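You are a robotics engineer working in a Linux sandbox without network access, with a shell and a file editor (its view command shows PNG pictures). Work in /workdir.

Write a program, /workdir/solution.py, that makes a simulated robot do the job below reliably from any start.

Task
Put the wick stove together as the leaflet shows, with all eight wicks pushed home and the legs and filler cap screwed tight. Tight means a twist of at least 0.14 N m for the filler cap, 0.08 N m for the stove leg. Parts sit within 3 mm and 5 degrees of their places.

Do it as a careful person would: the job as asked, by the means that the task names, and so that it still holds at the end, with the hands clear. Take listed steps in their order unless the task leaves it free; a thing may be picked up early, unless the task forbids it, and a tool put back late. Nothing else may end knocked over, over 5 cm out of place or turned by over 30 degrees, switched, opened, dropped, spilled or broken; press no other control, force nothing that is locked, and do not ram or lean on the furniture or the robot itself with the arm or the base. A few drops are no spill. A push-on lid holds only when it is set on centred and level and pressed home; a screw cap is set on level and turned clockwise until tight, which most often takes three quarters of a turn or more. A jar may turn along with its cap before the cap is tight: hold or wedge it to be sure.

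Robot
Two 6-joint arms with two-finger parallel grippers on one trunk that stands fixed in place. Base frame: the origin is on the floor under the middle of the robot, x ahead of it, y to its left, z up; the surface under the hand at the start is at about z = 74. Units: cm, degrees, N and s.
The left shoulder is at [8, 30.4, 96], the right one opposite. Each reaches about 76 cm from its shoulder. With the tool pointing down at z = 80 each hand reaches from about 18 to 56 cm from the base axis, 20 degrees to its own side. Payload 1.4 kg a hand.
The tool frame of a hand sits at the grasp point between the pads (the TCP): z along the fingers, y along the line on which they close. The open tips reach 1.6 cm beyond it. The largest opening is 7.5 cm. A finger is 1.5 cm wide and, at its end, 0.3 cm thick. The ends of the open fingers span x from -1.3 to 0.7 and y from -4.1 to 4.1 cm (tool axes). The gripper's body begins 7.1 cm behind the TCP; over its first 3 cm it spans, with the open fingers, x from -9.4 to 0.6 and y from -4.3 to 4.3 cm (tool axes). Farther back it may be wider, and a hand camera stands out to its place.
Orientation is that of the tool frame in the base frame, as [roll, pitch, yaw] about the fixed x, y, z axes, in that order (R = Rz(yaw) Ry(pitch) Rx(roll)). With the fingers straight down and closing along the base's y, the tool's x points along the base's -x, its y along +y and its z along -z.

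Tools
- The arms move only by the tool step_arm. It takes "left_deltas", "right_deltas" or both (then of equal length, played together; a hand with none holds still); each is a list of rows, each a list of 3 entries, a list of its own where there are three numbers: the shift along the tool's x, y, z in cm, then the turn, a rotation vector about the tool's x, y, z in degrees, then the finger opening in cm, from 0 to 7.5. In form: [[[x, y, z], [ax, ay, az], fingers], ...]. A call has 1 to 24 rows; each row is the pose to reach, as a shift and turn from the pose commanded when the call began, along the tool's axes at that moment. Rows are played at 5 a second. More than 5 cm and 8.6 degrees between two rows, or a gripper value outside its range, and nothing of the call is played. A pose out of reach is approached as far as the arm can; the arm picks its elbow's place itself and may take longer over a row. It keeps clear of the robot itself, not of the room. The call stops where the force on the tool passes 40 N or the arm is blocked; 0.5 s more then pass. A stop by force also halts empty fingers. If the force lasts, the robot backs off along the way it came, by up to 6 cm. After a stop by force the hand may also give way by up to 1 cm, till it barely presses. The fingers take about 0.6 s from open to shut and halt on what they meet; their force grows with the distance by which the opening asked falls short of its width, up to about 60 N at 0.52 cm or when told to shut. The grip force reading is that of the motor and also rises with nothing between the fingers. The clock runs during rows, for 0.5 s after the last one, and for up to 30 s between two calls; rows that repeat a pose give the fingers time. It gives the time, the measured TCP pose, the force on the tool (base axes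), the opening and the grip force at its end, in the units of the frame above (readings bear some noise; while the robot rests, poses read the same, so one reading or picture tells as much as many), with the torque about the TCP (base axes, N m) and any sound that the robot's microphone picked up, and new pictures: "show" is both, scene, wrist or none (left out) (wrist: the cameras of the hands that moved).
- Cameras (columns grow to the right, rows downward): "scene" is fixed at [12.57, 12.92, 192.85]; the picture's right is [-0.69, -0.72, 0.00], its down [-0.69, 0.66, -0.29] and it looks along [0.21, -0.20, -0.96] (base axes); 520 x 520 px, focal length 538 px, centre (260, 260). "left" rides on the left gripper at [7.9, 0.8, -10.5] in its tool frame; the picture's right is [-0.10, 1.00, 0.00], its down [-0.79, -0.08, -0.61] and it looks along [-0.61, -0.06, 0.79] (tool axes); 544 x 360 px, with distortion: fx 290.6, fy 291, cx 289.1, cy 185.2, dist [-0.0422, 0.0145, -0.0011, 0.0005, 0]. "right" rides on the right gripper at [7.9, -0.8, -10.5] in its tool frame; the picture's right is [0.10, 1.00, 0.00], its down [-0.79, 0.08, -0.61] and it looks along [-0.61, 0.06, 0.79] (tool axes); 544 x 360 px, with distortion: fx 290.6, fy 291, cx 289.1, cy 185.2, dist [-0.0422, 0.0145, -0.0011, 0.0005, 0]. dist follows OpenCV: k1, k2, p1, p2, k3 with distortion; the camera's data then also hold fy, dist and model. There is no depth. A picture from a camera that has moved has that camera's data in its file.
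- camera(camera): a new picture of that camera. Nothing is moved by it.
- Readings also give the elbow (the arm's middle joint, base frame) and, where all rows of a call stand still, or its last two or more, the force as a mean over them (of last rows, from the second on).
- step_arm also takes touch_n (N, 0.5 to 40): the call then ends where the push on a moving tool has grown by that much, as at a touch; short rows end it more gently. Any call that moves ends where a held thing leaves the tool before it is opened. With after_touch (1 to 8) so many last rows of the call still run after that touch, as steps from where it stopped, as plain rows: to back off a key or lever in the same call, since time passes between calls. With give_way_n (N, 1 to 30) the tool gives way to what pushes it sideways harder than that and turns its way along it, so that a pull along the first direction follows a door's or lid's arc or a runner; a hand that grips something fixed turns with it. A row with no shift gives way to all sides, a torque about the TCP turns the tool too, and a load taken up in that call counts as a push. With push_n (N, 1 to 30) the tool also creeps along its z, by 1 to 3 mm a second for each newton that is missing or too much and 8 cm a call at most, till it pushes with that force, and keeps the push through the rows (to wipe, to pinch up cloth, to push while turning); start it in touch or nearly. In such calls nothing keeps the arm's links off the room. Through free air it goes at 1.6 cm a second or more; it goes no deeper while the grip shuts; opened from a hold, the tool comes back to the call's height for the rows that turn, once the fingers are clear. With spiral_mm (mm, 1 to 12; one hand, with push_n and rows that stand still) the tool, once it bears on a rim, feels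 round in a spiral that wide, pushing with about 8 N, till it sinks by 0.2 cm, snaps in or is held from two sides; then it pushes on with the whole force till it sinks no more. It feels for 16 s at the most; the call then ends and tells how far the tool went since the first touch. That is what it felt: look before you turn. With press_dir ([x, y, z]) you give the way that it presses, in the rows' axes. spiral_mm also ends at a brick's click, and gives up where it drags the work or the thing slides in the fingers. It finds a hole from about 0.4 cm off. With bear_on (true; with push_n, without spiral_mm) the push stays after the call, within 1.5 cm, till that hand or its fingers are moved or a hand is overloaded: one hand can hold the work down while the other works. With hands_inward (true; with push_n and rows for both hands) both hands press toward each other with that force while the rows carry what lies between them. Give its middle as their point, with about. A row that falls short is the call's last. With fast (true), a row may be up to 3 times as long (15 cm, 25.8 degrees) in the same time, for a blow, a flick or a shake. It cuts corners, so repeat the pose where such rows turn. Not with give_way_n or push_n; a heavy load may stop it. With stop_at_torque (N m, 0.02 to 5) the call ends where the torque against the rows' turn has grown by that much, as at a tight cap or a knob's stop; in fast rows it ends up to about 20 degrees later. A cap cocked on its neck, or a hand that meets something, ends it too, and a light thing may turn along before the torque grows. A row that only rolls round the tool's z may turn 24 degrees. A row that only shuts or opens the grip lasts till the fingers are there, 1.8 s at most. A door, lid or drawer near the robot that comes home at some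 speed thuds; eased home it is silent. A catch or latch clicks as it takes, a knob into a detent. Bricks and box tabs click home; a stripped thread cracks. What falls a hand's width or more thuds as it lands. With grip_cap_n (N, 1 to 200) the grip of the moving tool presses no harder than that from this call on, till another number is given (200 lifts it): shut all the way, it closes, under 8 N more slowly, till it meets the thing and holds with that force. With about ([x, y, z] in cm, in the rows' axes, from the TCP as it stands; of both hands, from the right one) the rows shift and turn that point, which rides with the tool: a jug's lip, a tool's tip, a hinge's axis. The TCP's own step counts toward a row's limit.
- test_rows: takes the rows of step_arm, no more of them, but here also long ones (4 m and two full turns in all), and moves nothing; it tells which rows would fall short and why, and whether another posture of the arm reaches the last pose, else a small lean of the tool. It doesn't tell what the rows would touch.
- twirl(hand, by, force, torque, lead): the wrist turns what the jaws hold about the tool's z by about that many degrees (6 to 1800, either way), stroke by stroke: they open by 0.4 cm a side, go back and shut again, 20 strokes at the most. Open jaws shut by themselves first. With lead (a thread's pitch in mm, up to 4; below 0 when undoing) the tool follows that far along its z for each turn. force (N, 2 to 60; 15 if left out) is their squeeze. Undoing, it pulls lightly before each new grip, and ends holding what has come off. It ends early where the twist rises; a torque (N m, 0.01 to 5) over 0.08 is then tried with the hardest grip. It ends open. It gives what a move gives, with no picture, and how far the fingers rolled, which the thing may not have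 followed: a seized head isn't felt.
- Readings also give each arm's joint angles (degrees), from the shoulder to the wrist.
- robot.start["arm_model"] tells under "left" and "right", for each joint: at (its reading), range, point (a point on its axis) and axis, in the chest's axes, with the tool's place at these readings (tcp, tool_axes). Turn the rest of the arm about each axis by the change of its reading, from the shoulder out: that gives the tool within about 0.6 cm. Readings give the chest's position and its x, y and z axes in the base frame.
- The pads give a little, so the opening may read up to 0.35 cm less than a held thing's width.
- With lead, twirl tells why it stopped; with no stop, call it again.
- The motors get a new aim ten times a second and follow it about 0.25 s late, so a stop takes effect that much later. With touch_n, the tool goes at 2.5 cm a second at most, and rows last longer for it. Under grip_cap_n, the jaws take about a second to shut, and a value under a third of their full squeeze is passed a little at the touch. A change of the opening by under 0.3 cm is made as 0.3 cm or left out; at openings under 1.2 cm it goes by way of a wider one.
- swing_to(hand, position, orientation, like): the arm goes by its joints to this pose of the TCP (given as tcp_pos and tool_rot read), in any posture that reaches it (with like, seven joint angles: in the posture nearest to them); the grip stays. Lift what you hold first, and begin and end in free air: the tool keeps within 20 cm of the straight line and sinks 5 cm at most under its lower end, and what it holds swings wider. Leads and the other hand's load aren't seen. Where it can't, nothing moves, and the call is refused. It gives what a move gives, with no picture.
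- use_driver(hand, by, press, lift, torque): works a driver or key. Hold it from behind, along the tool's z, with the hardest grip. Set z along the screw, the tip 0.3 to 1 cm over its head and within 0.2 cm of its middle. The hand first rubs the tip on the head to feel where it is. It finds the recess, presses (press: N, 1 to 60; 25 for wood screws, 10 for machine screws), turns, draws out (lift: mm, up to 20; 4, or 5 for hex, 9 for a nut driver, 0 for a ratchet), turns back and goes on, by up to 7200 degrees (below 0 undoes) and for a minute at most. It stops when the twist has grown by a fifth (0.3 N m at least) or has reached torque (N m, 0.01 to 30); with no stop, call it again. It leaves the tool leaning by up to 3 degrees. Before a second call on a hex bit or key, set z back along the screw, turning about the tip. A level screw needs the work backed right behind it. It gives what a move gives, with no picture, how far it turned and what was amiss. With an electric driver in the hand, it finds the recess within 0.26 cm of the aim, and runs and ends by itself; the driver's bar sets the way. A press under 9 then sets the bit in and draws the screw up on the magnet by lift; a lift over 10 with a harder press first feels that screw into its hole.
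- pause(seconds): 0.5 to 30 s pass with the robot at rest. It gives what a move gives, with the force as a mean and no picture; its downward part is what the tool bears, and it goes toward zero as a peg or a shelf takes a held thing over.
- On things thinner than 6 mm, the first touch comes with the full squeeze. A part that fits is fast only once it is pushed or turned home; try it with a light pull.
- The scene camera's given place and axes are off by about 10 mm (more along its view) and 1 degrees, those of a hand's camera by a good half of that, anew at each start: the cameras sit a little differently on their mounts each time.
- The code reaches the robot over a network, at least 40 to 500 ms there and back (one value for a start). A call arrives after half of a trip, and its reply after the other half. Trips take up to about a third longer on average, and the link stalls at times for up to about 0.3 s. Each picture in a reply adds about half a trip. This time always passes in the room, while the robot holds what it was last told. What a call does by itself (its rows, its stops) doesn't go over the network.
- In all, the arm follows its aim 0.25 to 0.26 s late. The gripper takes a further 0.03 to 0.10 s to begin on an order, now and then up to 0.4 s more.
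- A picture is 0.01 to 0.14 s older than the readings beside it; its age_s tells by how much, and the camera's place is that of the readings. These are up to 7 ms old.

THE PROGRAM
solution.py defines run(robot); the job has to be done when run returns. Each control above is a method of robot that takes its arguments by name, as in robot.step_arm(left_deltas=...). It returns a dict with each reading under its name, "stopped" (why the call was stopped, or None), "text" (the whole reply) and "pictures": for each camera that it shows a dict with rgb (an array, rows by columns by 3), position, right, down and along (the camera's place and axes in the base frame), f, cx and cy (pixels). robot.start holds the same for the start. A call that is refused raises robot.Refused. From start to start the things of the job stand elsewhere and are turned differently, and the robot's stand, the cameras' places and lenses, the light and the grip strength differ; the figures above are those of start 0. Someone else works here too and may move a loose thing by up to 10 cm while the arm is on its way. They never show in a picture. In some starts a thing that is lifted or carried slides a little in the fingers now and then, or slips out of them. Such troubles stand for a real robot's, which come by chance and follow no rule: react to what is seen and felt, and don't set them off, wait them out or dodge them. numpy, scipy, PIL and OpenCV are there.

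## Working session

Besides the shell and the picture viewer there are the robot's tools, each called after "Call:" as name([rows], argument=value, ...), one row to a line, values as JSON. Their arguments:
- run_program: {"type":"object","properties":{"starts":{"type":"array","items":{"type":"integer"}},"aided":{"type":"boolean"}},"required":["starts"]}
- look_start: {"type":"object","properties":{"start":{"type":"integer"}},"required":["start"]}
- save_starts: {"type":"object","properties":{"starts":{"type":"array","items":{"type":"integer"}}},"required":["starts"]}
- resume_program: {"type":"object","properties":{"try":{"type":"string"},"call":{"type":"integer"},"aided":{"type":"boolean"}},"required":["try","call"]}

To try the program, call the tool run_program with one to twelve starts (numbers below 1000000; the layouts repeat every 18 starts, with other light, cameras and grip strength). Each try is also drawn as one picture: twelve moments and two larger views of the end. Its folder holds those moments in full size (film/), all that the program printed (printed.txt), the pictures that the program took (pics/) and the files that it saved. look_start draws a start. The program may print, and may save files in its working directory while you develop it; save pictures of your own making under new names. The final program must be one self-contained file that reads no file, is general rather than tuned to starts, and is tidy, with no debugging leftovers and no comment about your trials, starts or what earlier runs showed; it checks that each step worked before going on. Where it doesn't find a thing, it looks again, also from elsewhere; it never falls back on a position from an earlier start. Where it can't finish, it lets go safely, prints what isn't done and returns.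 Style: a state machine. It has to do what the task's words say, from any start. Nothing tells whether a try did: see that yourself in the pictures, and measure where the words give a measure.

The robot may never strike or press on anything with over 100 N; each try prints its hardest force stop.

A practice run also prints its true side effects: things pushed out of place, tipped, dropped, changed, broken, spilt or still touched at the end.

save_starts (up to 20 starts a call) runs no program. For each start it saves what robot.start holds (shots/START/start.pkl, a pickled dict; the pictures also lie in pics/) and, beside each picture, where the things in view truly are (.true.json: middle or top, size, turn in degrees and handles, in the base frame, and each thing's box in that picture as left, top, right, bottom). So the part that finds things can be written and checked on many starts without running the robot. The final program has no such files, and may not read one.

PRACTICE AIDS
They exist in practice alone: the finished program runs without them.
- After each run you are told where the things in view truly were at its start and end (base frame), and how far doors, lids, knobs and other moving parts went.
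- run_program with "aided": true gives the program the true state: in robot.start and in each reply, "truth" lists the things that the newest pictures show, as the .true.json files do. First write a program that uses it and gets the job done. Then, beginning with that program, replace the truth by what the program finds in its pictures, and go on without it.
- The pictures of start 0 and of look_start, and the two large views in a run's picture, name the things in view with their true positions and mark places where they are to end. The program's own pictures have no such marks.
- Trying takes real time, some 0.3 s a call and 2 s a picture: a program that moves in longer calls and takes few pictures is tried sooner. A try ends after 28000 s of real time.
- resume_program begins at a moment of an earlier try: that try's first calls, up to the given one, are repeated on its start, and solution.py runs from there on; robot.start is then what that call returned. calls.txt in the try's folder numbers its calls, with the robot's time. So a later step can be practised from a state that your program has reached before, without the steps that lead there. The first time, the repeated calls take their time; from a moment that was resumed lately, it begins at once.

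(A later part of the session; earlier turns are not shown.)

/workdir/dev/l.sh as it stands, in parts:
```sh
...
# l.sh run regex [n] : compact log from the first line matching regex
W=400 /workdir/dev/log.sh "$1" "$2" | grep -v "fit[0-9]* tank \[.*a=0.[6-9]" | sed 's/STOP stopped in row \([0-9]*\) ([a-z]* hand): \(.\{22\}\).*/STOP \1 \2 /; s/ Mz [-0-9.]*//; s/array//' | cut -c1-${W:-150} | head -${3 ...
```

Call:
run_program(starts=[29,33,47,51,65,69], aided=true)

```text
start 29: the program ran to its end; ended at 342 s after 162 calls; force stops 0; side effects: none; picture: runs/032_start29/film.png
truly, at the start (base frame, cm): stove tank middle [53.5, 8.0, 79.0], turned -90.0 degrees; cotton wick middle [40.5, -8.7, 80.2], turned -90.0 degrees; cotton wick middle [40.5, -12.2, 80.2], turned -90.0 degrees; cotton wick middle [40.5, -15.7, 80.2], turned -90.0 degrees; cotton wick middle [40.5, -19.2, 80.2], turned -90.0 degrees; cotton wick middle [40.5, -22.7, 80.2], turned -90.0 degrees; cotton wick middle [40.5, -26.2, 80.2], turned -90.0 degrees; cotton wick middle [40.5, -29.7, 80.2], turned -90.0 degrees; cotton wick middle [40.5, -33.2, 80.2], turned -90.0 degrees; narrow pierced sleeve middle [53.6, -7.0, 78.5], turned -73.0 degrees; flame spreader middle [49.5, -19.0, 76.3], turned -90.0 degrees; wide pierced sleeve middle [73.8, -20.5, 79.5], turned 54.0 degrees; burner casing middle [61.5, -38.1, 80.9], turned -175.0 degrees; top ring middle [59.5, 35.5, 77.0], turned -90.0 degrees; pan rest middle [52.0, -38.9, 75.5], turned -73.0 degrees; pan rest middle [60.6, -25.1, 76.5], turned 69.0 degrees
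truly, at the end (base frame, cm): stove tank middle [49.5, 8.1, 79.0], turned -83.0 degrees; cotton wick middle [40.5, -8.7, 80.2], turned -90.0 degrees; cotton wick middle [40.5, -12.2, 80.2], turned -90.0 degrees; cotton wick middle [40.5, -15.7, 80.2], turned -90.0 degrees; cotton wick middle [40.5, -19.2, 80.2], turned -90.0 degrees; cotton wick middle [40.5, -33.2, 80.2], turned -90.0 degrees; narrow pierced sleeve middle [53.6, -7.0, 78.5], turned -73.0 degrees; flame spreader middle [49.5, -19.0, 76.3], turned -90.0 degrees; wide pierced sleeve middle [73.8, -20.5, 79.5], turned 54.0 degrees; burner casing middle [61.5, -38.1, 80.9], turned -175.0 degrees; top ring middle [59.5, 35.5, 77.0], turned -90.0 degrees; pan rest middle [52.0, -38.9, 75.5], turned -73.0 degrees; pan rest middle [60.6, -25.1, 76.5], turned 69.0 degrees; pan rest middle [34.8, -12.6, 75.5], turned -102.0 degrees; filler cap middle [41.6, 7.2, 80.4], turned 171.0 degrees; stove leg middle [42.0, 45.5, 81.9], turned 90.0 degrees
pick_up: the filler cap cannot be gripped that way
fetch: no hand can bring the filler cap to its place
Not fitted: wick, wick, wick, wick, wick, wick, wick, wick, narrow sleeve, flame spreader, wide sleeve, casing, leg, leg, leg, top ring, pan rest, pan rest, pan rest

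start 33: the program ran to its end; ended at 237 s after 123 calls; force stops 0; side effects: none; picture: runs/032_start33/film.png
truly, at the start (base frame, cm): stove tank middle [44.8, 17.7, 79.0], turned -91.0 degrees; cotton wick middle [35.5, 1.2, 80.2], turned -90.0 degrees; cotton wick middle [35.5, -2.3, 80.2], turned -90.0 degrees; cotton wick middle [35.5, -5.8, 80.2], turned -90.0 degrees; cotton wick middle [35.5, -9.3, 80.2], turned -90.0 degrees; cotton wick middle [35.5, -12.8, 80.2], turned -90.0 degrees; cotton wick middle [35.5, -16.3, 80.2], turned -90.0 degrees; cotton wick middle [35.5, -19.8, 80.2], turned -90.0 degrees; cotton wick middle [35.5, -23.3, 80.2], turned -90.0 degrees; narrow pierced sleeve middle [47.5, -0.1, 78.5], turned -131.0 degrees; flame spreader middle [44.5, -9.0, 76.3], turned -90.0 degrees; wide pierced sleeve middle [60.4, -8.0, 79.9], turned 67.0 degrees; burner casing middle [57.6, -22.9, 81.2], turned 104.0 degrees; top ring middle [53.6, 45.9, 77.0], turned -86.0 degrees; pan rest middle [31.0, -27.4, 75.5], turned -141.0 degrees; pan rest middle [30.9, -7.9, 75.5], turned 59.0 degrees
truly, at the end (base frame, cm): stove tank middle [44.3, 17.9, 79.0], turned -94.0 degrees; cotton wick middle [35.5, 1.2, 80.2], turned -90.0 degrees; cotton wick middle [35.5, -2.3, 80.2], turned -90.0 degrees; cotton wick middle [35.5, -5.8, 80.2], turned -90.0 degrees; narrow pierced sleeve middle [47.5, -0.1, 78.5], turned -131.0 degrees; flame spreader middle [44.5, -9.0, 76.3], turned -90.0 degrees; wide pierced sleeve middle [60.4, -8.0, 79.9], turned 67.0 degrees; burner casing middle [57.6, -22.9, 81.2], turned 104.0 degrees; top ring middle [53.6, 45.9, 77.0], turned -86.0 degrees; pan rest middle [30.9, -7.9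, 75.5], turned 59.0 degrees; filler cap middle [36.4, 18.5, 80.4], turned 73.0 degrees; stove leg middle [35.5, 54.7, 81.9], turned 94.0 degrees; stove leg middle [35.9, 48.9, 81.9], turned 94.0 degrees; stove leg middle [36.3, 43.1, 81.9], turned 94.0 degrees; wick board middle [49.5, -11.0, 76.2], turned -90.0 degrees; ring board middle [48.7, 45.6, 75.2], turned -86.0 degrees
Not fitted: wick, wick, wick, wick, wick, wick, wick, wick, narrow sleeve, flame spreader, wide sleeve, casing, leg, leg, leg, top ring, pan rest, pan rest, pan rest

start 47: the program ran to its end; ended at 289 s after 154 calls; force stops 0; side effects: none; picture: runs/032_start47/film.png
truly, at the start (base frame, cm): stove tank middle [53.5, 8.0, 79.0], turned -90.0 degrees; cotton wick middle [40.5, -8.7, 80.2], turned -90.0 degrees; cotton wick middle [40.5, -12.2, 80.2], turned -90.0 degrees; cotton wick middle [40.5, -15.7, 80.2], turned -90.0 degrees; cotton wick middle [40.5, -19.2, 80.2], turned -90.0 degrees; cotton wick middle [40.5, -22.7, 80.2], turned -90.0 degrees; cotton wick middle [40.5, -26.2, 80.2], turned -90.0 degrees; cotton wick middle [40.5, -29.7, 80.2], turned -90.0 degrees; cotton wick middle [40.5, -33.2, 80.2], turned -90.0 degrees; narrow pierced sleeve middle [53.6, -7.0, 78.5], turned -73.0 degrees; flame spreader middle [49.5, -19.0, 76.3], turned -90.0 degrees; wide pierced sleeve middle [73.8, -20.5, 79.5], turned 54.0 degrees; burner casing middle [61.5, -38.1, 80.9], turned -175.0 degrees; top ring middle [59.5, 35.5, 77.0], turned -90.0 degrees; pan rest middle [52.0, -38.9, 75.5], turned -73.0 degrees; pan rest middle [60.6, -25.1, 76.5], turned 69.0 degrees
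truly, at the end (base frame, cm): stove tank middle [52.3, 9.4, 79.0], turned -86.0 degrees; cotton wick middle [40.5, -8.7, 80.2], turned -90.0 degrees; cotton wick middle [40.5, -12.2, 80.2], turned -90.0 degrees; cotton wick middle [40.5, -15.7, 80.2], turned -90.0 degrees; cotton wick middle [40.5, -19.2, 80.2], turned -90.0 degrees; cotton wick middle [40.5, -22.7, 80.2], turned -90.0 degrees; cotton wick middle [40.5, -26.2, 80.2], turned -90.0 degrees; cotton wick middle [40.5, -29.7, 80.2], turned -90.0 degrees; cotton wick middle [40.5, -33.2, 80.2], turned -90.0 degrees; narrow pierced sleeve middle [53.6, -7.0, 78.5], turned -73.0 degrees; flame spreader middle [49.5, -19.0, 76.3], turned -90.0 degrees; wide pierced sleeve middle [73.8, -20.5, 79.5], turned 54.0 degrees; burner casing middle [61.5, -38.1, 80.9], turned -175.0 degrees; top ring middle [59.5, 35.5, 77.0], turned -90.0 degrees; pan rest middle [52.0, -38.9, 75.5], turned -73.0 degrees; pan rest middle [60.6, -25.1, 76.5], turned 69.0 degrees
fasten: the fingers lost the filler cap
regrip: the left arm was held up
regrip: the left arm was held up
regrip: the left arm was held up
regrip: the left arm was held up
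finish: the left arm was held up
finish: the left arm was held up
finish: the left arm was held up
finish: the left arm was held up
Not fitted: filler cap, wick, wick, wick, wick, wick, wick, wick, wick, narrow sleeve, flame spreader, wide sleeve, casing, leg, leg, leg, top ring, pan rest, pan rest, pan rest

start 51: the program ran to its end; ended at 237 s after 122 calls; force stops 0; side effects: none; picture: runs/032_start51/film.png
truly, at the start (base frame, cm): stove tank middle [44.7, 17.7, 79.0], turned -91.0 degrees; cotton wick middle [35.5, 1.3, 80.2], turned -90.0 degrees; cotton wick middle [35.5, -2.2, 80.2], turned -90.0 degrees; cotton wick middle [35.5, -5.7, 80.2], turned -90.0 degrees; cotton wick middle [35.5, -9.2, 80.2], turned -90.0 degrees; cotton wick middle [35.5, -12.7, 80.2], turned -90.0 degrees; cotton wick middle [35.5, -16.2, 80.2], turned -90.0 degrees; cotton wick middle [35.5, -19.7, 80.2], turned -90.0 degrees; cotton wick middle [35.5, -23.2, 80.2], turned -90.0 degrees; narrow pierced sleeve middle [47.5, -0.1, 78.5], turned -131.0 degrees; flame spreader middle [44.5, -9.0, 76.3], turned -90.0 degrees; wide pierced sleeve middle [60.4, -8.0, 79.9], turned 67.0 degrees; burner casing middle [57.6, -22.9, 81.2], turned 104.0 degrees; top ring middle [53.6, 45.9, 77.0], turned -86.0 degrees; pan rest middle [31.0, -27.4, 75.5], turned -141.0 degrees; pan rest middle [30.9, -7.9, 75.5], turned 59.0 degrees
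truly, at the end (base frame, cm): stove tank middle [44.5, 17.9, 79.0], turned -93.0 degrees; cotton wick middle [35.5, 1.3, 80.2], turned -90.0 degrees; cotton wick middle [35.5, -2.2, 80.2], turned -90.0 degrees; cotton wick middle [35.5, -19.7, 80.2], turned -90.0 degrees; narrow pierced sleeve middle [47.5, -0.1, 78.5], turned -131.0 degrees; flame spreader middle [44.5, -9.0, 76.3], turned -90.0 degrees; wide pierced sleeve middle [60.4, -8.0, 79.9], turned 67.0 degrees; burner casing middle [57.6, -22.9, 81.2], turned 104.0 degrees; top ring middle [53.6, 45.9, 77.0], turned -86.0 degrees; pan rest middle [31.0, -27.4, 75.5], turned -141.0 degrees; pan rest middle [30.9, -7.9, 75.5], turned 59.0 degrees; filler cap middle [36.7, 18.2, 80.4], turned 58.0 degrees; stove leg middle [35.5, 54.7, 81.9], turned 94.0 degrees; stove leg middle [35.9, 48.9, 81.9], turned 94.0 degrees; stove leg middle [36.3, 43.2, 81.9], turned 94.0 degrees; wick board middle [49.5, -11.0, 76.2], turned -90.0 degrees
Not fitted: wick, wick, wick, wick, wick, wick, wick, wick, narrow sleeve, flame spreader, wide sleeve, casing, leg, leg, leg, top ring, pan rest, pan rest, pan rest

start 65: the program ran to its end; ended at 292 s after 142 calls; force stops 0; side effects: none; picture: runs/032_start65/film.png
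truly, at the start (base frame, cm): stove tank middle [53.5, 8.0, 79.0], turned -90.0 degrees; cotton wick middle [40.5, -8.7, 80.2], turned -90.0 degrees; cotton wick middle [40.5, -12.2, 80.2], turned -90.0 degrees; cotton wick middle [40.5, -15.7, 80.2], turned -90.0 degrees; cotton wick middle [40.5, -19.2, 80.2], turned -90.0 degrees; cotton wick middle [40.5, -22.7, 80.2], turned -90.0 degrees; cotton wick middle [40.5, -26.2, 80.2], turned -90.0 degrees; cotton wick middle [40.5, -29.7, 80.2], turned -90.0 degrees; cotton wick middle [40.5, -33.2, 80.2], turned -90.0 degrees; narrow pierced sleeve middle [53.6, -7.0, 78.5], turned -73.0 degrees; flame spreader middle [49.5, -19.0, 76.3], turned -90.0 degrees; wide pierced sleeve middle [73.8, -20.5, 79.5], turned 54.0 degrees; burner casing middle [61.5, -38.1, 80.9], turned -175.0 degrees; top ring middle [59.5, 35.5, 77.0], turned -90.0 degrees; pan rest middle [52.0, -38.9, 75.5], turned -73.0 degrees; pan rest middle [60.6, -25.1, 76.5], turned 69.0 degrees
truly, at the end (base frame, cm): stove tank middle [48.9, 8.1, 79.0], turned -83.0 degrees; cotton wick middle [40.5, -8.7, 80.2], turned -90.0 degrees; cotton wick middle [40.5, -12.2, 80.2], turned -90.0 degrees; cotton wick middle [40.5, -15.7, 80.2], turned -90.0 degrees; cotton wick middle [40.5, -19.2, 80.2], turned -90.0 degrees; cotton wick middle [40.5, -22.7, 80.2], turned -90.0 degrees; cotton wick middle [40.5, -26.2, 80.2], turned -90.0 degrees; cotton wick middle [40.5, -29.7, 80.2], turned -90.0 degrees; cotton wick middle [40.5, -33.2, 80.2], turned -90.0 degrees; narrow pierced sleeve middle [53.6, -7.0, 78.5], turned -73.0 degrees; flame spreader middle [49.5, -19.0, 76.3], turned -90.0 degrees; wide pierced sleeve middle [73.8, -20.5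, 79.5], turned 54.0 degrees; burner casing middle [61.5, -38.1, 80.9], turned -175.0 degrees; top ring middle [59.5, 35.5, 77.0], turned -90.0 degrees; pan rest middle [52.0, -38.9, 75.5], turned -73.0 degrees; pan rest middle [60.6, -25.1, 76.5], turned 69.0 degrees
pick_up: the fingers missed the filler cap
pick_up: the filler cap cannot be gripped that way
pick_up: the filler cap is not where it was
recover: the left arm was held up
fetch: the left arm was held up
finish: the left arm was held up
finish: the left arm was held up
finish: the left arm was held up
finish: the left arm was held up
Not fitted: filler cap, wick, wick, wick, wick, wick, wick, wick, wick, narrow sleeve, flame spreader, wide sleeve, casing, leg, leg, leg, top ring, pan rest, pan rest, pan rest

start 69: the program ran to its end; ended at 222 s after 121 calls; force stops 0; side effects: none; picture: runs/032_start69/film.png
truly, at the start (base frame, cm): stove tank middle [44.7, 17.7, 79.0], turned -91.0 degrees; cotton wick middle [35.5, 1.3, 80.2], turned -90.0 degrees; cotton wick middle [35.5, -2.2, 80.2], turned -90.0 degrees; cotton wick middle [35.5, -5.7, 80.2], turned -90.0 degrees; cotton wick middle [35.5, -9.2, 80.2], turned -90.0 degrees; cotton wick middle [35.5, -12.7, 80.2], turned -90.0 degrees; cotton wick middle [35.5, -16.2, 80.2], turned -90.0 degrees; cotton wick middle [35.5, -19.7, 80.2], turned -90.0 degrees; cotton wick middle [35.5, -23.2, 80.2], turned -90.0 degrees; narrow pierced sleeve middle [47.5, -0.1, 78.5], turned -131.0 degrees; flame spreader middle [44.5, -9.0, 76.3], turned -90.0 degrees; wide pierced sleeve middle [60.4, -8.0, 79.9], turned 67.0 degrees; burner casing middle [57.6, -22.9, 81.2], turned 104.0 degrees; top ring middle [53.6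, 45.9, 77.0], turned -86.0 degrees; pan rest middle [31.0, -27.4, 75.5], turned -141.0 degrees; pan rest middle [30.9, -7.9, 75.5], turned 59.0 degrees
truly, at the end (base frame, cm): stove tank middle [44.2, 18.0, 79.0], turned -96.0 degrees; cotton wick middle [35.5, 1.3, 80.2], turned -90.0 degrees; cotton wick middle [35.5, -2.2, 80.2], turned -90.0 degrees; cotton wick middle [35.5, -5.7, 80.2], turned -90.0 degrees; narrow pierced sleeve middle [47.5, -0.1, 78.5], turned -131.0 degrees; flame spreader middle [44.5, -9.0, 76.3], turned -90.0 degrees; wide pierced sleeve middle [60.4, -8.0, 79.9], turned 67.0 degrees; burner casing middle [57.6, -22.9, 81.2], turned 104.0 degrees; top ring middle [53.6, 45.9, 77.0], turned -86.0 degrees; filler cap middle [36.4, 18.9, 80.4], turned 70.0 degrees; stove leg middle [35.5, 54.7, 81.9], turned 94.0 degrees; stove leg middle [35.9, 48.9, 81.9], turned 94.0 degrees; stove leg middle [36.3, 43.2, 81.9], turned 94.0 degrees; wick board middle [49.5, -11.0, 76.2], turned -90.0 degrees; ring board middle [48.6, 45.6, 75.2], turned -86.0 degrees; leaflet middle [78.0, 20.8, 87.3], turned -91.0 degrees
Not fitted: wick, wick, wick, wick, wick, wick, wick, wick, narrow sleeve, flame spreader, wide sleeve, casing, leg, leg, leg, top ring, pan rest, pan rest, pan rest
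```

```bash
cd /workdir && dev/sum.sh 032 | cut -c1-420; grep -n "TROUBLE" runs/032_start47/log.txt | head -2; awk '/-- carry/{c++} c>=1' runs/032_start47/log.txt | grep -v "fit.* tank" | sed -E 's/ Mz \S+//; s/STOP stopped in row//; s/ +/ /g' | cut -c1-125 | head -52
```

```text
=== 29
#67 152s 
#162 189s filler(46,21) l-10 via  [45.27 27.27 75. ] !filler cap cannot be gripped that way@162 !no hand can bring filler cap to its place@171 filler(46,21) l30 p 1163d
end t 341 real 493 s
=== 33
#56 91s 
#123 146s filler(53,31) l30 p 1108d
end t 237 real 390 s
=== 47
#66 140s 
end t 289 filler(46,21) l-10 via  [45.33 27.53 75. ] filler(45,28) l50 p !fingers lost filler cap@229 !left arm was held up@237 !left arm was held up@245 !left arm was held up@254 !left arm was held up@263 !left arm was held up@275 !left arm was held up@279 !left arm was held up@284 !left arm was held up@289 real 431 s
=== 51
#56 88s 
#122 148s filler(53,31) l40 p 1110d
end t 236 real 337 s
=== 65
#67 144s 
end t 292 filler(46,21) l-10 via  [45.49 27.43 75. ] V V V V !fingers missed filler cap@174 filler(47,21) l50 V !filler cap cannot be gripped that way@220 filler(46,22) l60 via  [45.49 27.29 75. ] V V !filler cap is not where it was@237 !left arm was held up@261 !left arm was held up@269 !left arm was held up@277 !left arm was held up@282 !left arm was held up@287 !left arm was held up@292 real 399 s
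=== 69
#56 82s 
#121 139s filler(53,31) l30 p 1112d T0.07,0.08,-0.02,0
end t 221 real 329 s
209:!! TROUBLE the fingers lost the filler cap
218:!! TROUBLE the left arm was held up
-- carry filler cap 
#95 t198 l 14x 22.0cm 75d > 40.78,8.04,81.45 F -1,-0,2 o 2.88 
#96 t200 l 6x 0.0cm 0d > 40.83,8.03,81.40 F -2,2,0 o 2.88 
#97 t202 l 6x 1.5cm 0d > 41.44,7.94,82.80 F -1,-0,-1 o 2.88 
#98 t206 r 16x 45.1cm 96d > 24.10,-8.81,92.07 F 1,1,1 o 7.5 
-- insert filler cap 
 PECK
 fit83 filler cap [99, 100] a=0.97 n=60 d=-0.53,0.25,0.17 r=1.4,3.5,0.0
 OFF [0.31 1.34 3.89]
#101 t209 l 3x 1.5cm 4d > 41.69,7.99,81.47 F 0,-1,1 o 2.88 
#102 t211 l 6x 0.0cm 0d > 41.76,7.90,81.42 F -1,1,-0 o 2.88 
 fit86 filler cap [103, 104] a=0.95 n=58 d=-0.56,0.27,0.14 r=1.7,2.9,0.0
 OFF [0.18 0.07 0.74]
#105 t214 l 6x 0.1cm 1d > 41.71,7.80,81.35 F -1,1,2 o 2.88 
#106 t217 l 10x 1.2cm 0d > 41.70,7.81,80.22 F -3,2,5 o 2.88 
 fit89 filler cap [107, 108] a=0.92 n=39 d=-0.55,0.29,0.16 r=2.7,4.4,0.0
 OFF [0.04 0.13 2. ]
#109 t220 l 2x 0.2cm 2d touch_=16 > 41.74,7.81,80.15 F -7,5,8 o 2.88 
-- fasten filler cap 
#110 t222 l 6x 1.1cm 40d stop_a=0.5 > 41.72,7.38,80.29 F -6,6,12 o 2.88 
#111 t223 l 1x 0.0cm 0d > 41.55,7.35,79.98 F -3,1,5 o 4.56 
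#112 t225 l 6x 0.3cm 125d fast=True > 41.36,8.57,80.22 F -4,3,5 o 4.56 
#113 t226 l 1x 0.0cm 0d > 40.18,7.78,80.09 F -7,-4,10 o 0.0 
#114 t229 l 8x 0.5cm 124d fast=True stop_a=0.25 > 40.72,8.36,79.62 F 1,-1,-2 o 0.0 
!! TROUBLE the fingers lost the filler cap
-- recover filler cap 
#115 t230 l 1x 1.3cm 0d > 40.45,8.24,78.41 F -1,0,3 o 0.0 
#116 t231 l 1x 0.0cm 0d > 38.83,7.50,78.46 F -9,1,9 o 4.56 
#117 t233 l 3x 4.0cm 0d > 39.58,8.19,81.99 F -3,-1,-3 o 4.62 
-- regrip filler cap 
#119 t236 l 8x 2.5cm 40d > 41.18,7.10,81.06 F -5,-5,-3 o 4.59 
#120 t237 l 1x 0.0cm 0d > 41.27,7.18,81.07 F -4,-3,-2 o 4.59 
!! TROUBLE the left arm was held up
-- recover filler cap 
#121 t238 l 1x 0.1cm 1d > 42.05,6.95,81.81 F -4,-2,-3 o 4.59 
#122 t239 l 1x 0.0cm 0d > 42.06,6.95,81.80 F -3,-2,-1 o 4.59 
#123 t240 l 3x 4.0cm 0d > 42.76,7.94,85.86 F 1,-0,-3 o 4.62 
-- regrip filler cap 
#125 t242 l 4x 4.1cm 5d > 45.37,10.79,84.41 F -2,0,1 o 4.62 
#126 t244 l 6x 0.0cm 0d > 45.46,10.87,84.38 F -1,-1,1 o 4.62 
#127 t245 l 2x 2.2cm 6d > 46.76,11.94,85.46 F 2,-2,-1 o 4.62 
!! TROUBLE the left arm was held up
-- recover filler cap 
#128 t246 l 2x 2.0cm 6d > 47.83,13.06,86.58 F 0,-0,-2 o 4.62 
#129 t247 l 1x 0.0cm 0d > 47.83,13.05,86.58 F 1,0,-2 o 4.62 
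#130 t249 l 3x 4.0cm 0d > 47.62,12.84,90.81 F -0,-0,-2 o 4.62 
-- regrip filler cap 
#132 t251 l 4x 7.2cm 12d > 45.44,11.05,84.35 F -3,2,2 o 4.62 
#133 t253 l 6x 0.0cm 0d > 45.43,11.01,84.26 F -1,0,-0 o 4.62 
#134 t254 l 2x 2.1cm 6d > 46.63,12.01,85.45 F 0,1,-4 o 4.62 
!! TROUBLE the left arm was held up
-- recover filler cap 
```

```bash
cd /workdir && wc -l src/*.py && cat src/30_hands.py
```

```text
   193 src/10_geometry.py
   489 src/20_vision.py
   300 src/25_parts.py
   242 src/30_hands.py
   163 src/35_room.py
   437 src/40_looking.py
   453 src/50_handling.py
   248 src/60_assembly.py
  2525 total
# ---------------------------------------------------------------------------------------------
# The hands
# ---------------------------------------------------------------------------------------------


class Trouble(Exception):
    """A step did not work out."""


class Link:
    """The robot, and the newest of its readings."""

    def __init__(self, robot):
        self.robot, self.state = robot, dict(robot.start)

    def call(self, control, **arguments):
        try:
            reply = getattr(self.robot, control)(**arguments)
        except self.robot.Refused as refusal:
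            raise Trouble(f"{control} was refused: {refusal}") from refusal
        self.state.update(reply)
        return reply

    def picture(self, camera):
        return self.call("camera", camera=camera)["pictures"][camera]


WRIST_GIVE = 0.026  # degrees by which a wrist joint yields for each N cm

# An arm's errors: six joint offsets, the sag of three joints, and the tool's shift and turn.
USUAL_ERRORS = np.array([0, 0, 0, 0, 0, 0, 0.3, 0.15, 0.35, 0.1, 0, -0.2, 0, 0, 0], float)
ERROR_SPREAD = np.array([1, 1.2, 0.9, 2, 1.6, 1.6, 0.7, 0.25, 0.25, 0.15, 0.12, 0.15, 0.3, 0.3, 0.3])


def true_pose(side, read, errors):
    """Where the tool is when it reads as given."""
    q = backward(side, read)[0]
    out = norm((np.vstack([arm_points(side, q), read[:3, 3]]) - arm_root(side))[:, :2])
    hand = 0.6 * out[3] + 0.4 * out[4]
    levers = np.array([(out[1] + out[2] + 2 * hand) / 100 - 1,
                       (0.3 * out[2] + 0.7 * hand - out[1]) / 25 - 1, (hand - out[2]) / 10])
    bent = q + errors[:6] + np.r_[0, errors[6:9] * levers, 0, 0]
    return forward(side, bent) @ inverse(forward(side, q)) @ read @ pose(errors[9:12], from_rotvec(errors[12:]))


TRUNK = Solid([(6, y, 0, 7.2, 80, 99.6) for y in (-30, 30)], [((-15, -43.8, 81.8), (17.2, 43.8, 85.7))])
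BEAM = Thing(Kind("beam", Shape().box(*TRUNK.boxes[0], FINGER), TRUNK), pose((0.3, 0, 0.3)))
HAND_CORNERS = np.array([(6.9, 0, -11.8, 2.3), (-4.4, 0, -16.6, 3.6), (0, 0, 0, 3.2)]
                        + [(x, y, -5.7, 1.7) for x in (-1.0, -7.7) for y in (-4.2, 4.2)])


def trunk_gap(T):
    """How far a hand at this pose is from where the robot guards its own trunk."""
    if T[0, 3] > 40:
        return 9.0
    return (TRUNK.distance(apply(T, HAND_CORNERS[:, :3])) - HAND_CORNERS[:, 3]).min()


def line(A, B, step=1.0, turn=4.0):
    """Poses along the straight way from A to B, without A."""
    distance, angle = gap(A, B)
    count = int(max(1, np.ceil(distance / step), np.ceil(angle / turn)))
    return [between(A, B, k / count) for k in range(1, count + 1)]


class Hand:
    """One arm with its gripper and camera. It is steered by true poses, not by readings."""

    def __init__(self, link, side):
        self.link, self.side = link, side
        self.errors = USUAL_ERRORS.copy()
        self.mount = inverse(self.read) @ stated_camera(link.state["pictures"][side])
        self.aim, self.asked = self.read, WIDEST  # the pose and opening that are commanded
        self.trim = np.eye(4)  # what is added to the aims to make up for sag and friction
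        self.load, self.held_width = None, 0.0
        self.hold, self.sure_hold = None, None  # the load's pose in the tool: as last seen, and since it last slid

    @property
    def read(self):
        turn = Rotation.from_euler("xyz", self.link.state[self.side + "_tool_rot"], degrees=True)
        return pose(self.link.state[self.side + "_tcp_pos"], turn.as_matrix())

    @property
    def tool(self):
        return true_pose(self.side, self.read, self.errors)

    @property
    def opening(self):
        return self.link.state[self.side + "_opening"]

    @property
    def force(self):
        return np.array(self.link.state[self.side + "_force"])

    def reading_for(self, T):
        read = T
        for _ in range(2):
            read = T @ inverse(true_pose(self.side, read, self.errors)) @ read
        return read

    def aim_for(self, T):
        return self.reading_for(T) @ self.trim

    def joints_for(self, T):
        read = self.reading_for(T)
        q, leeway = backward(self.side, read)
        return q, min(leeway, 4 * trunk_gap(read))

    def pose_for(self, q):
        return true_pose(self.side, forward(self.side, q), self.errors)

    def braced(self, T):
        """The pose to aim at so that the soft wrist holds the tool at T against the present push."""
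        q = backward(self.side, T)[0]
        there = forward(self.side, q)
        levers = np.degrees([(forward(self.side, q + step) - there)[2, 3] for step in np.eye(6)[3:]])
        give = WRIST_GIVE * np.clip(self.force[2], 0, 20) * np.r_[0, 0, 0, levers]
        return forward(self.side, q - give) @ inverse(there) @ T

    def shot(self):
        picture, tool = self.link.picture(self.side), self.tool
        shot = Shot(picture, tool @ self.mount, gripper_bodies(tool, self.opening))
        shot.taken = self, self.read, self.opening
        return shot

    def send(self, aims, **options):
        rows = []
        for aim in aims:
            delta = inverse(self.aim) @ aim
            rows.append([delta[:3, 3].tolist(), to_rotvec(delta).tolist(), float(min(self.asked, WIDEST))])
        reply = self.link.call("step_arm", **{self.side + "_deltas": rows}, **options)
        if not reply["stopped"]:
            self.aim = aims[-1]
        elif "row's line" in reply["stopped"]:
            way = [T for A, B in zip([self.aim] + aims, aims) for T in line(A, B, 0.05)]
            self.aim = min(way, key=lambda T: gap(T, self.read)[0])
        else:
            self.aim = self.read
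        if self.load:
            self.load.T = self.tool @ self.hold
        return reply["stopped"]

    def follow(self, path, step=4.0, turn=8.0, rest=0, **options):
        """Runs through the poses, at most a step and a turn in a row, and eases off. Tells why it stopped."""
        fine = [self.aim]
        for T in path:
            fine += line(fine[-1], self.aim_for(T), step / 8, turn / 4)
        aims = [self.aim]
        for here, ahead in zip(fine[1:], fine[2:]):
            distance, angle = gap(aims[-1], ahead)
            if distance > min(step, 1.2 + 0.35 * gap(aims[-1], fine[-1])[0]) or angle > turn:
                aims.append(here)
        aims = aims[1:] + [fine[-1]] * (1 + rest)
        for first in range(0, len(aims), 24):
            stopped = self.send(aims[first:first + 24], **options)
            if stopped:
                return stopped
        return None

    def settle(self, T, size=0.25, step=2.0):
        """Shakes the joints' friction off with a level wiggle that dies away on the pose."""
        aim, way = self.aim_for(T), polar(size, bearing(self.side, T[:3, 3]) + 40)
        approach = line(self.aim, aim, step)[:-1]
        return self.send(approach + [shifted(aim, share * way) for share in (1, -0.8, 0.55, -0.3, 0.1, 0)])

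    def rub(self, T, radius):
        """Goes once round a level circle about the pose, and ends on the pose."""
        aim = self.aim_for(T)
        self.send([shifted(aim, polar(radius, angle)) for angle in range(0, 451, 30)] + [aim, aim])

    def glide(self, path, step=4.0, within=0.3):
        """Runs through free air and comes to rest on the last pose."""
        if gap(self.tool, path[-1])[0] > 10:
            self.trim = np.eye(4)
        stopped = self.follow(path, step, rest=1)
        for attempt in range(3):
            self.check_load()
            distance, angle = gap(self.tool, path[-1])
            if not stopped and distance < within and angle < 6 * within:
                return
            if attempt:
                self.trim = self.trim @ inverse(self.tool) @ path[-1]
            if distance > 3 or angle > 8:
                self.aim, stopped = self.read, "far off"
            if stopped or norm(self.trim[:3, 3]) > 1.9:
                self.relax()
                raise Trouble(f"the {self.side} arm was held up")
            stopped = self.settle(path[-1])

    def relax(self):
        """Aims at where the tool is, so that it presses on nothing."""
        self.trim = np.eye(4)
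        self.follow([self.tool])

    def grip(self, opening, **options):
        self.asked = float(np.clip(opening, 0, WIDEST))
        self.send([self.aim], **options)
        return self.opening

    def check_load(self):
        if self.load and self.opening < 0.5 * self.held_width:
            thing, self.load = self.load, None
            thing.lost = True
            raise Trouble(f"the {thing.kind.name} slipped out of the fingers")

    def find_mount(self, shots):
        """Finds how the camera sits on the gripper, from the open fingers in its pictures."""
        views = [shot.from_pose(self.mount, ()) for shot in shots]
        *fingers, palm = gripper_bodies(np.eye(4), WIDEST)
        outcome = match(views, fingers, [0.45, 0.45, 0.45, 0.4, 0.4, 0.4], 0.8, 8, pose(self.mount[:3, 3]),
                        others=[palm], jump=24, reaches=(10, 6, 4, 3, 2, 2))
        if outcome.good(0.6):
            self.mount = inverse(outcome.motion) @ self.mount
        return outcome.good(0.6)


def reposed(shot):
    """A shot, with its camera placed by what is now known of the arm."""
    hand, read, opening = shot.taken
    tool = true_pose(hand.side, read, hand.errors)
    return shot.from_pose(tool @ hand.mount, gripper_bodies(tool, opening))


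def calibrate(hands, sightings, tank):
    """Finds the arms' errors and the tank's pose from (hand, reading, tank in its camera)."""
    def unpack(x):
        errors = dict(zip(hands, USUAL_ERRORS + x[3:].reshape(2, -1) * ERROR_SPREAD))
        return tank @ pose((x[0], x[1], 0), rot_z(x[2])), errors

    def misfit(x):
        T, errors = unpack(x)
        parts = [x[:3] / (3, 3, 6), x[3:]]
        for hand, read, seen in sightings:
            off = inverse(raised(T, 8)) @ true_pose(hand.side, read, errors[hand]) @ hand.mount @ seen
            parts += [apply(off, 8 * UP) / 0.15, to_rotvec(off) / 0.3]
        return np.concatenate(parts)

    start = np.zeros(3 + 2 * len(USUAL_ERRORS))
    T, errors = unpack(least_squares(misfit, start, loss="soft_l1", f_scale=2, max_nfev=12, ftol=1e-3).x)
    for hand in hands:
        hand.errors = errors[hand]
    return T
```

```bash
cd /workdir && diff bak/src_ctx13a/30_hands.py src/30_hands.py; ls; ls runs 2>/dev/null | tail -20; cat dev/sum.sh; cat dev/seg.sh
```

```text
73c73,74
<         self.aim, self.asked = self.read, WIDEST
---
>         self.aim, self.asked = self.read, WIDEST  # the pose and opening that are commanded
>         self.trim = np.eye(4)  # what is added to the aims to make up for sag and friction
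99a101,103
>     def aim_for(self, T):
>         return self.reading_for(T) @ self.trim
> 
128c132,138
<         self.aim = self.read if reply["stopped"] else aims[-1]
---
>         if not reply["stopped"]:
>             self.aim = aims[-1]
>         elif "row's line" in reply["stopped"]:
>             way = [T for A, B in zip([self.aim] + aims, aims) for T in line(A, B, 0.05)]
>             self.aim = min(way, key=lambda T: gap(T, self.read)[0])
>         else:
>             self.aim = self.read
134c144
<         """Runs through the poses, at most a step and a turn in a row. Tells why it stopped."""
---
>         """Runs through the poses, at most a step and a turn in a row, and eases off. Tells why it stopped."""
137c147
<             fine += line(fine[-1], self.reading_for(T), step / 4, turn / 4)
---
>             fine += line(fine[-1], self.aim_for(T), step / 8, turn / 4)
141c151
<             if distance > step or angle > turn:
---
>             if distance > min(step, 1.2 + 0.35 * gap(aims[-1], fine[-1])[0]) or angle > turn:
152c162
<         aim, way = self.reading_for(T), polar(size, bearing(self.side, T[:3, 3]) + 40)
---
>         aim, way = self.aim_for(T), polar(size, bearing(self.side, T[:3, 3]) + 40)
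158c168
<         aim = self.reading_for(T)
---
>         aim = self.aim_for(T)
162a173,174
>         if gap(self.tool, path[-1])[0] > 10:
>             self.trim = np.eye(4)
169,171c181,186
<             if attempt or distance > 1:
<                 self.aim = self.read
<             if stopped or distance > 3 or angle > 8:
---
>             if attempt:
>                 self.trim = self.trim @ inverse(self.tool) @ path[-1]
>             if distance > 3 or angle > 8:
>                 self.aim, stopped = self.read, "far off"
>             if stopped or norm(self.trim[:3, 3]) > 1.9:
>                 self.relax()
173a189,193
> 
>     def relax(self):
>         """Aims at where the tool is, so that it presses on nothing."""
>         self.trim = np.eye(4)
>         self.follow([self.tool])
bak
dev
pics
runs
shots
solution.py
src
start0
029_start3
029_start4
029_start7
029_start8
029_start9
030_start27
030_start28
030_start29
030_start30
030_start31
030_start33
030_start34
030_start35
031_start33
032_start29
032_start33
032_start47
032_start51
032_start65
032_start69
#!/bin/bash
# sum.sh run(3 digits) [starts] : one line per seat
r=$1; shift; S="$@"; [ -z "$S" ] && S=$(ls -d /workdir/runs/${r}_start* | sed 's/.*start//' | sort -n)
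for s in $S; do echo "=== $s"; python3 - /workdir/runs/${r}_start$s/log.txt "${ONLY:-}" <<'PY'
import sys,re
out=[];t='0';t0=0
for l in open(sys.argv[1]):
    l=re.sub(r'\s+',' ',l.replace('array','').strip()); m=re.match(r'#\d+ t(\d+)',l)
    if m:
        t=int(m[1])
        if 'spiral' in l: out.append('spiral')
    elif l.startswith('PLAN'): m=re.match(r'PLAN (.*?) \[(.*?)\] (\d+)s (.)\S+ (\S+) (\S+) (\S+)(.*)',l); out.append(f"{m[1].split()[0]}({','.join('%.0f'%float(x) for x in m[2].split()[:2])}) {m[4]}{m[5]}"+(' via '+m[8] if m[8].strip() else ''))
    elif l.startswith('INSPECT'): out.append('I'+l[8:].replace('[ ','['))
    elif l.startswith('PECK'): out[-1:]=[out[-1]+'p'] if out and set(out[-1])=={'p'} else out[-1:]+['p']
    elif l.startswith('VANTAGE'): out.append('V')
    elif l.startswith('PUSHED'): out.append('L'+l[7:])
    elif l.startswith('SCREWED'): out.append(l[8:]+'d')
    elif l.startswith('TRUE (('): out.append('T'+re.sub(r'[()\[\] ]','',l[4:]))
    elif l.startswith('!! TROUBLE'): out.append('!'+l[11:].replace('the ','')+'@'+str(t))
    elif l.startswith(('Traceback','real')) or 'Error' in l: out.append(l[:80])
    elif l.startswith('== check'):
        s=' '.join(out)
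        if not sys.argv[2] or '!' in s or 'spiral' in s or 'via' in s: print(f"#{l.split()[2]} {t-t0}s",s[:700])
        out=[];t0=t
print('end t',t,' '.join(out)[:900])
PY
done
#!/bin/bash
# seg.sh 030_start31 t0 t1 : compact log between two times
awk -v a=$2 -v b=$3 '/^#[0-9]+ t/{t=substr($2,2)+0} t>=a&&t<=b' /workdir/runs/$1/log.txt | grep -vE "${4:-^   (fit[0-9]+ (tank|top ring)|EV)}" | sed -E 's/ Mz \S+//; s/stopped in row/row/; s/\(array\(//; s/ +/ /g; s/pan rest/rest/' | cut -c1-${W:-150}
```

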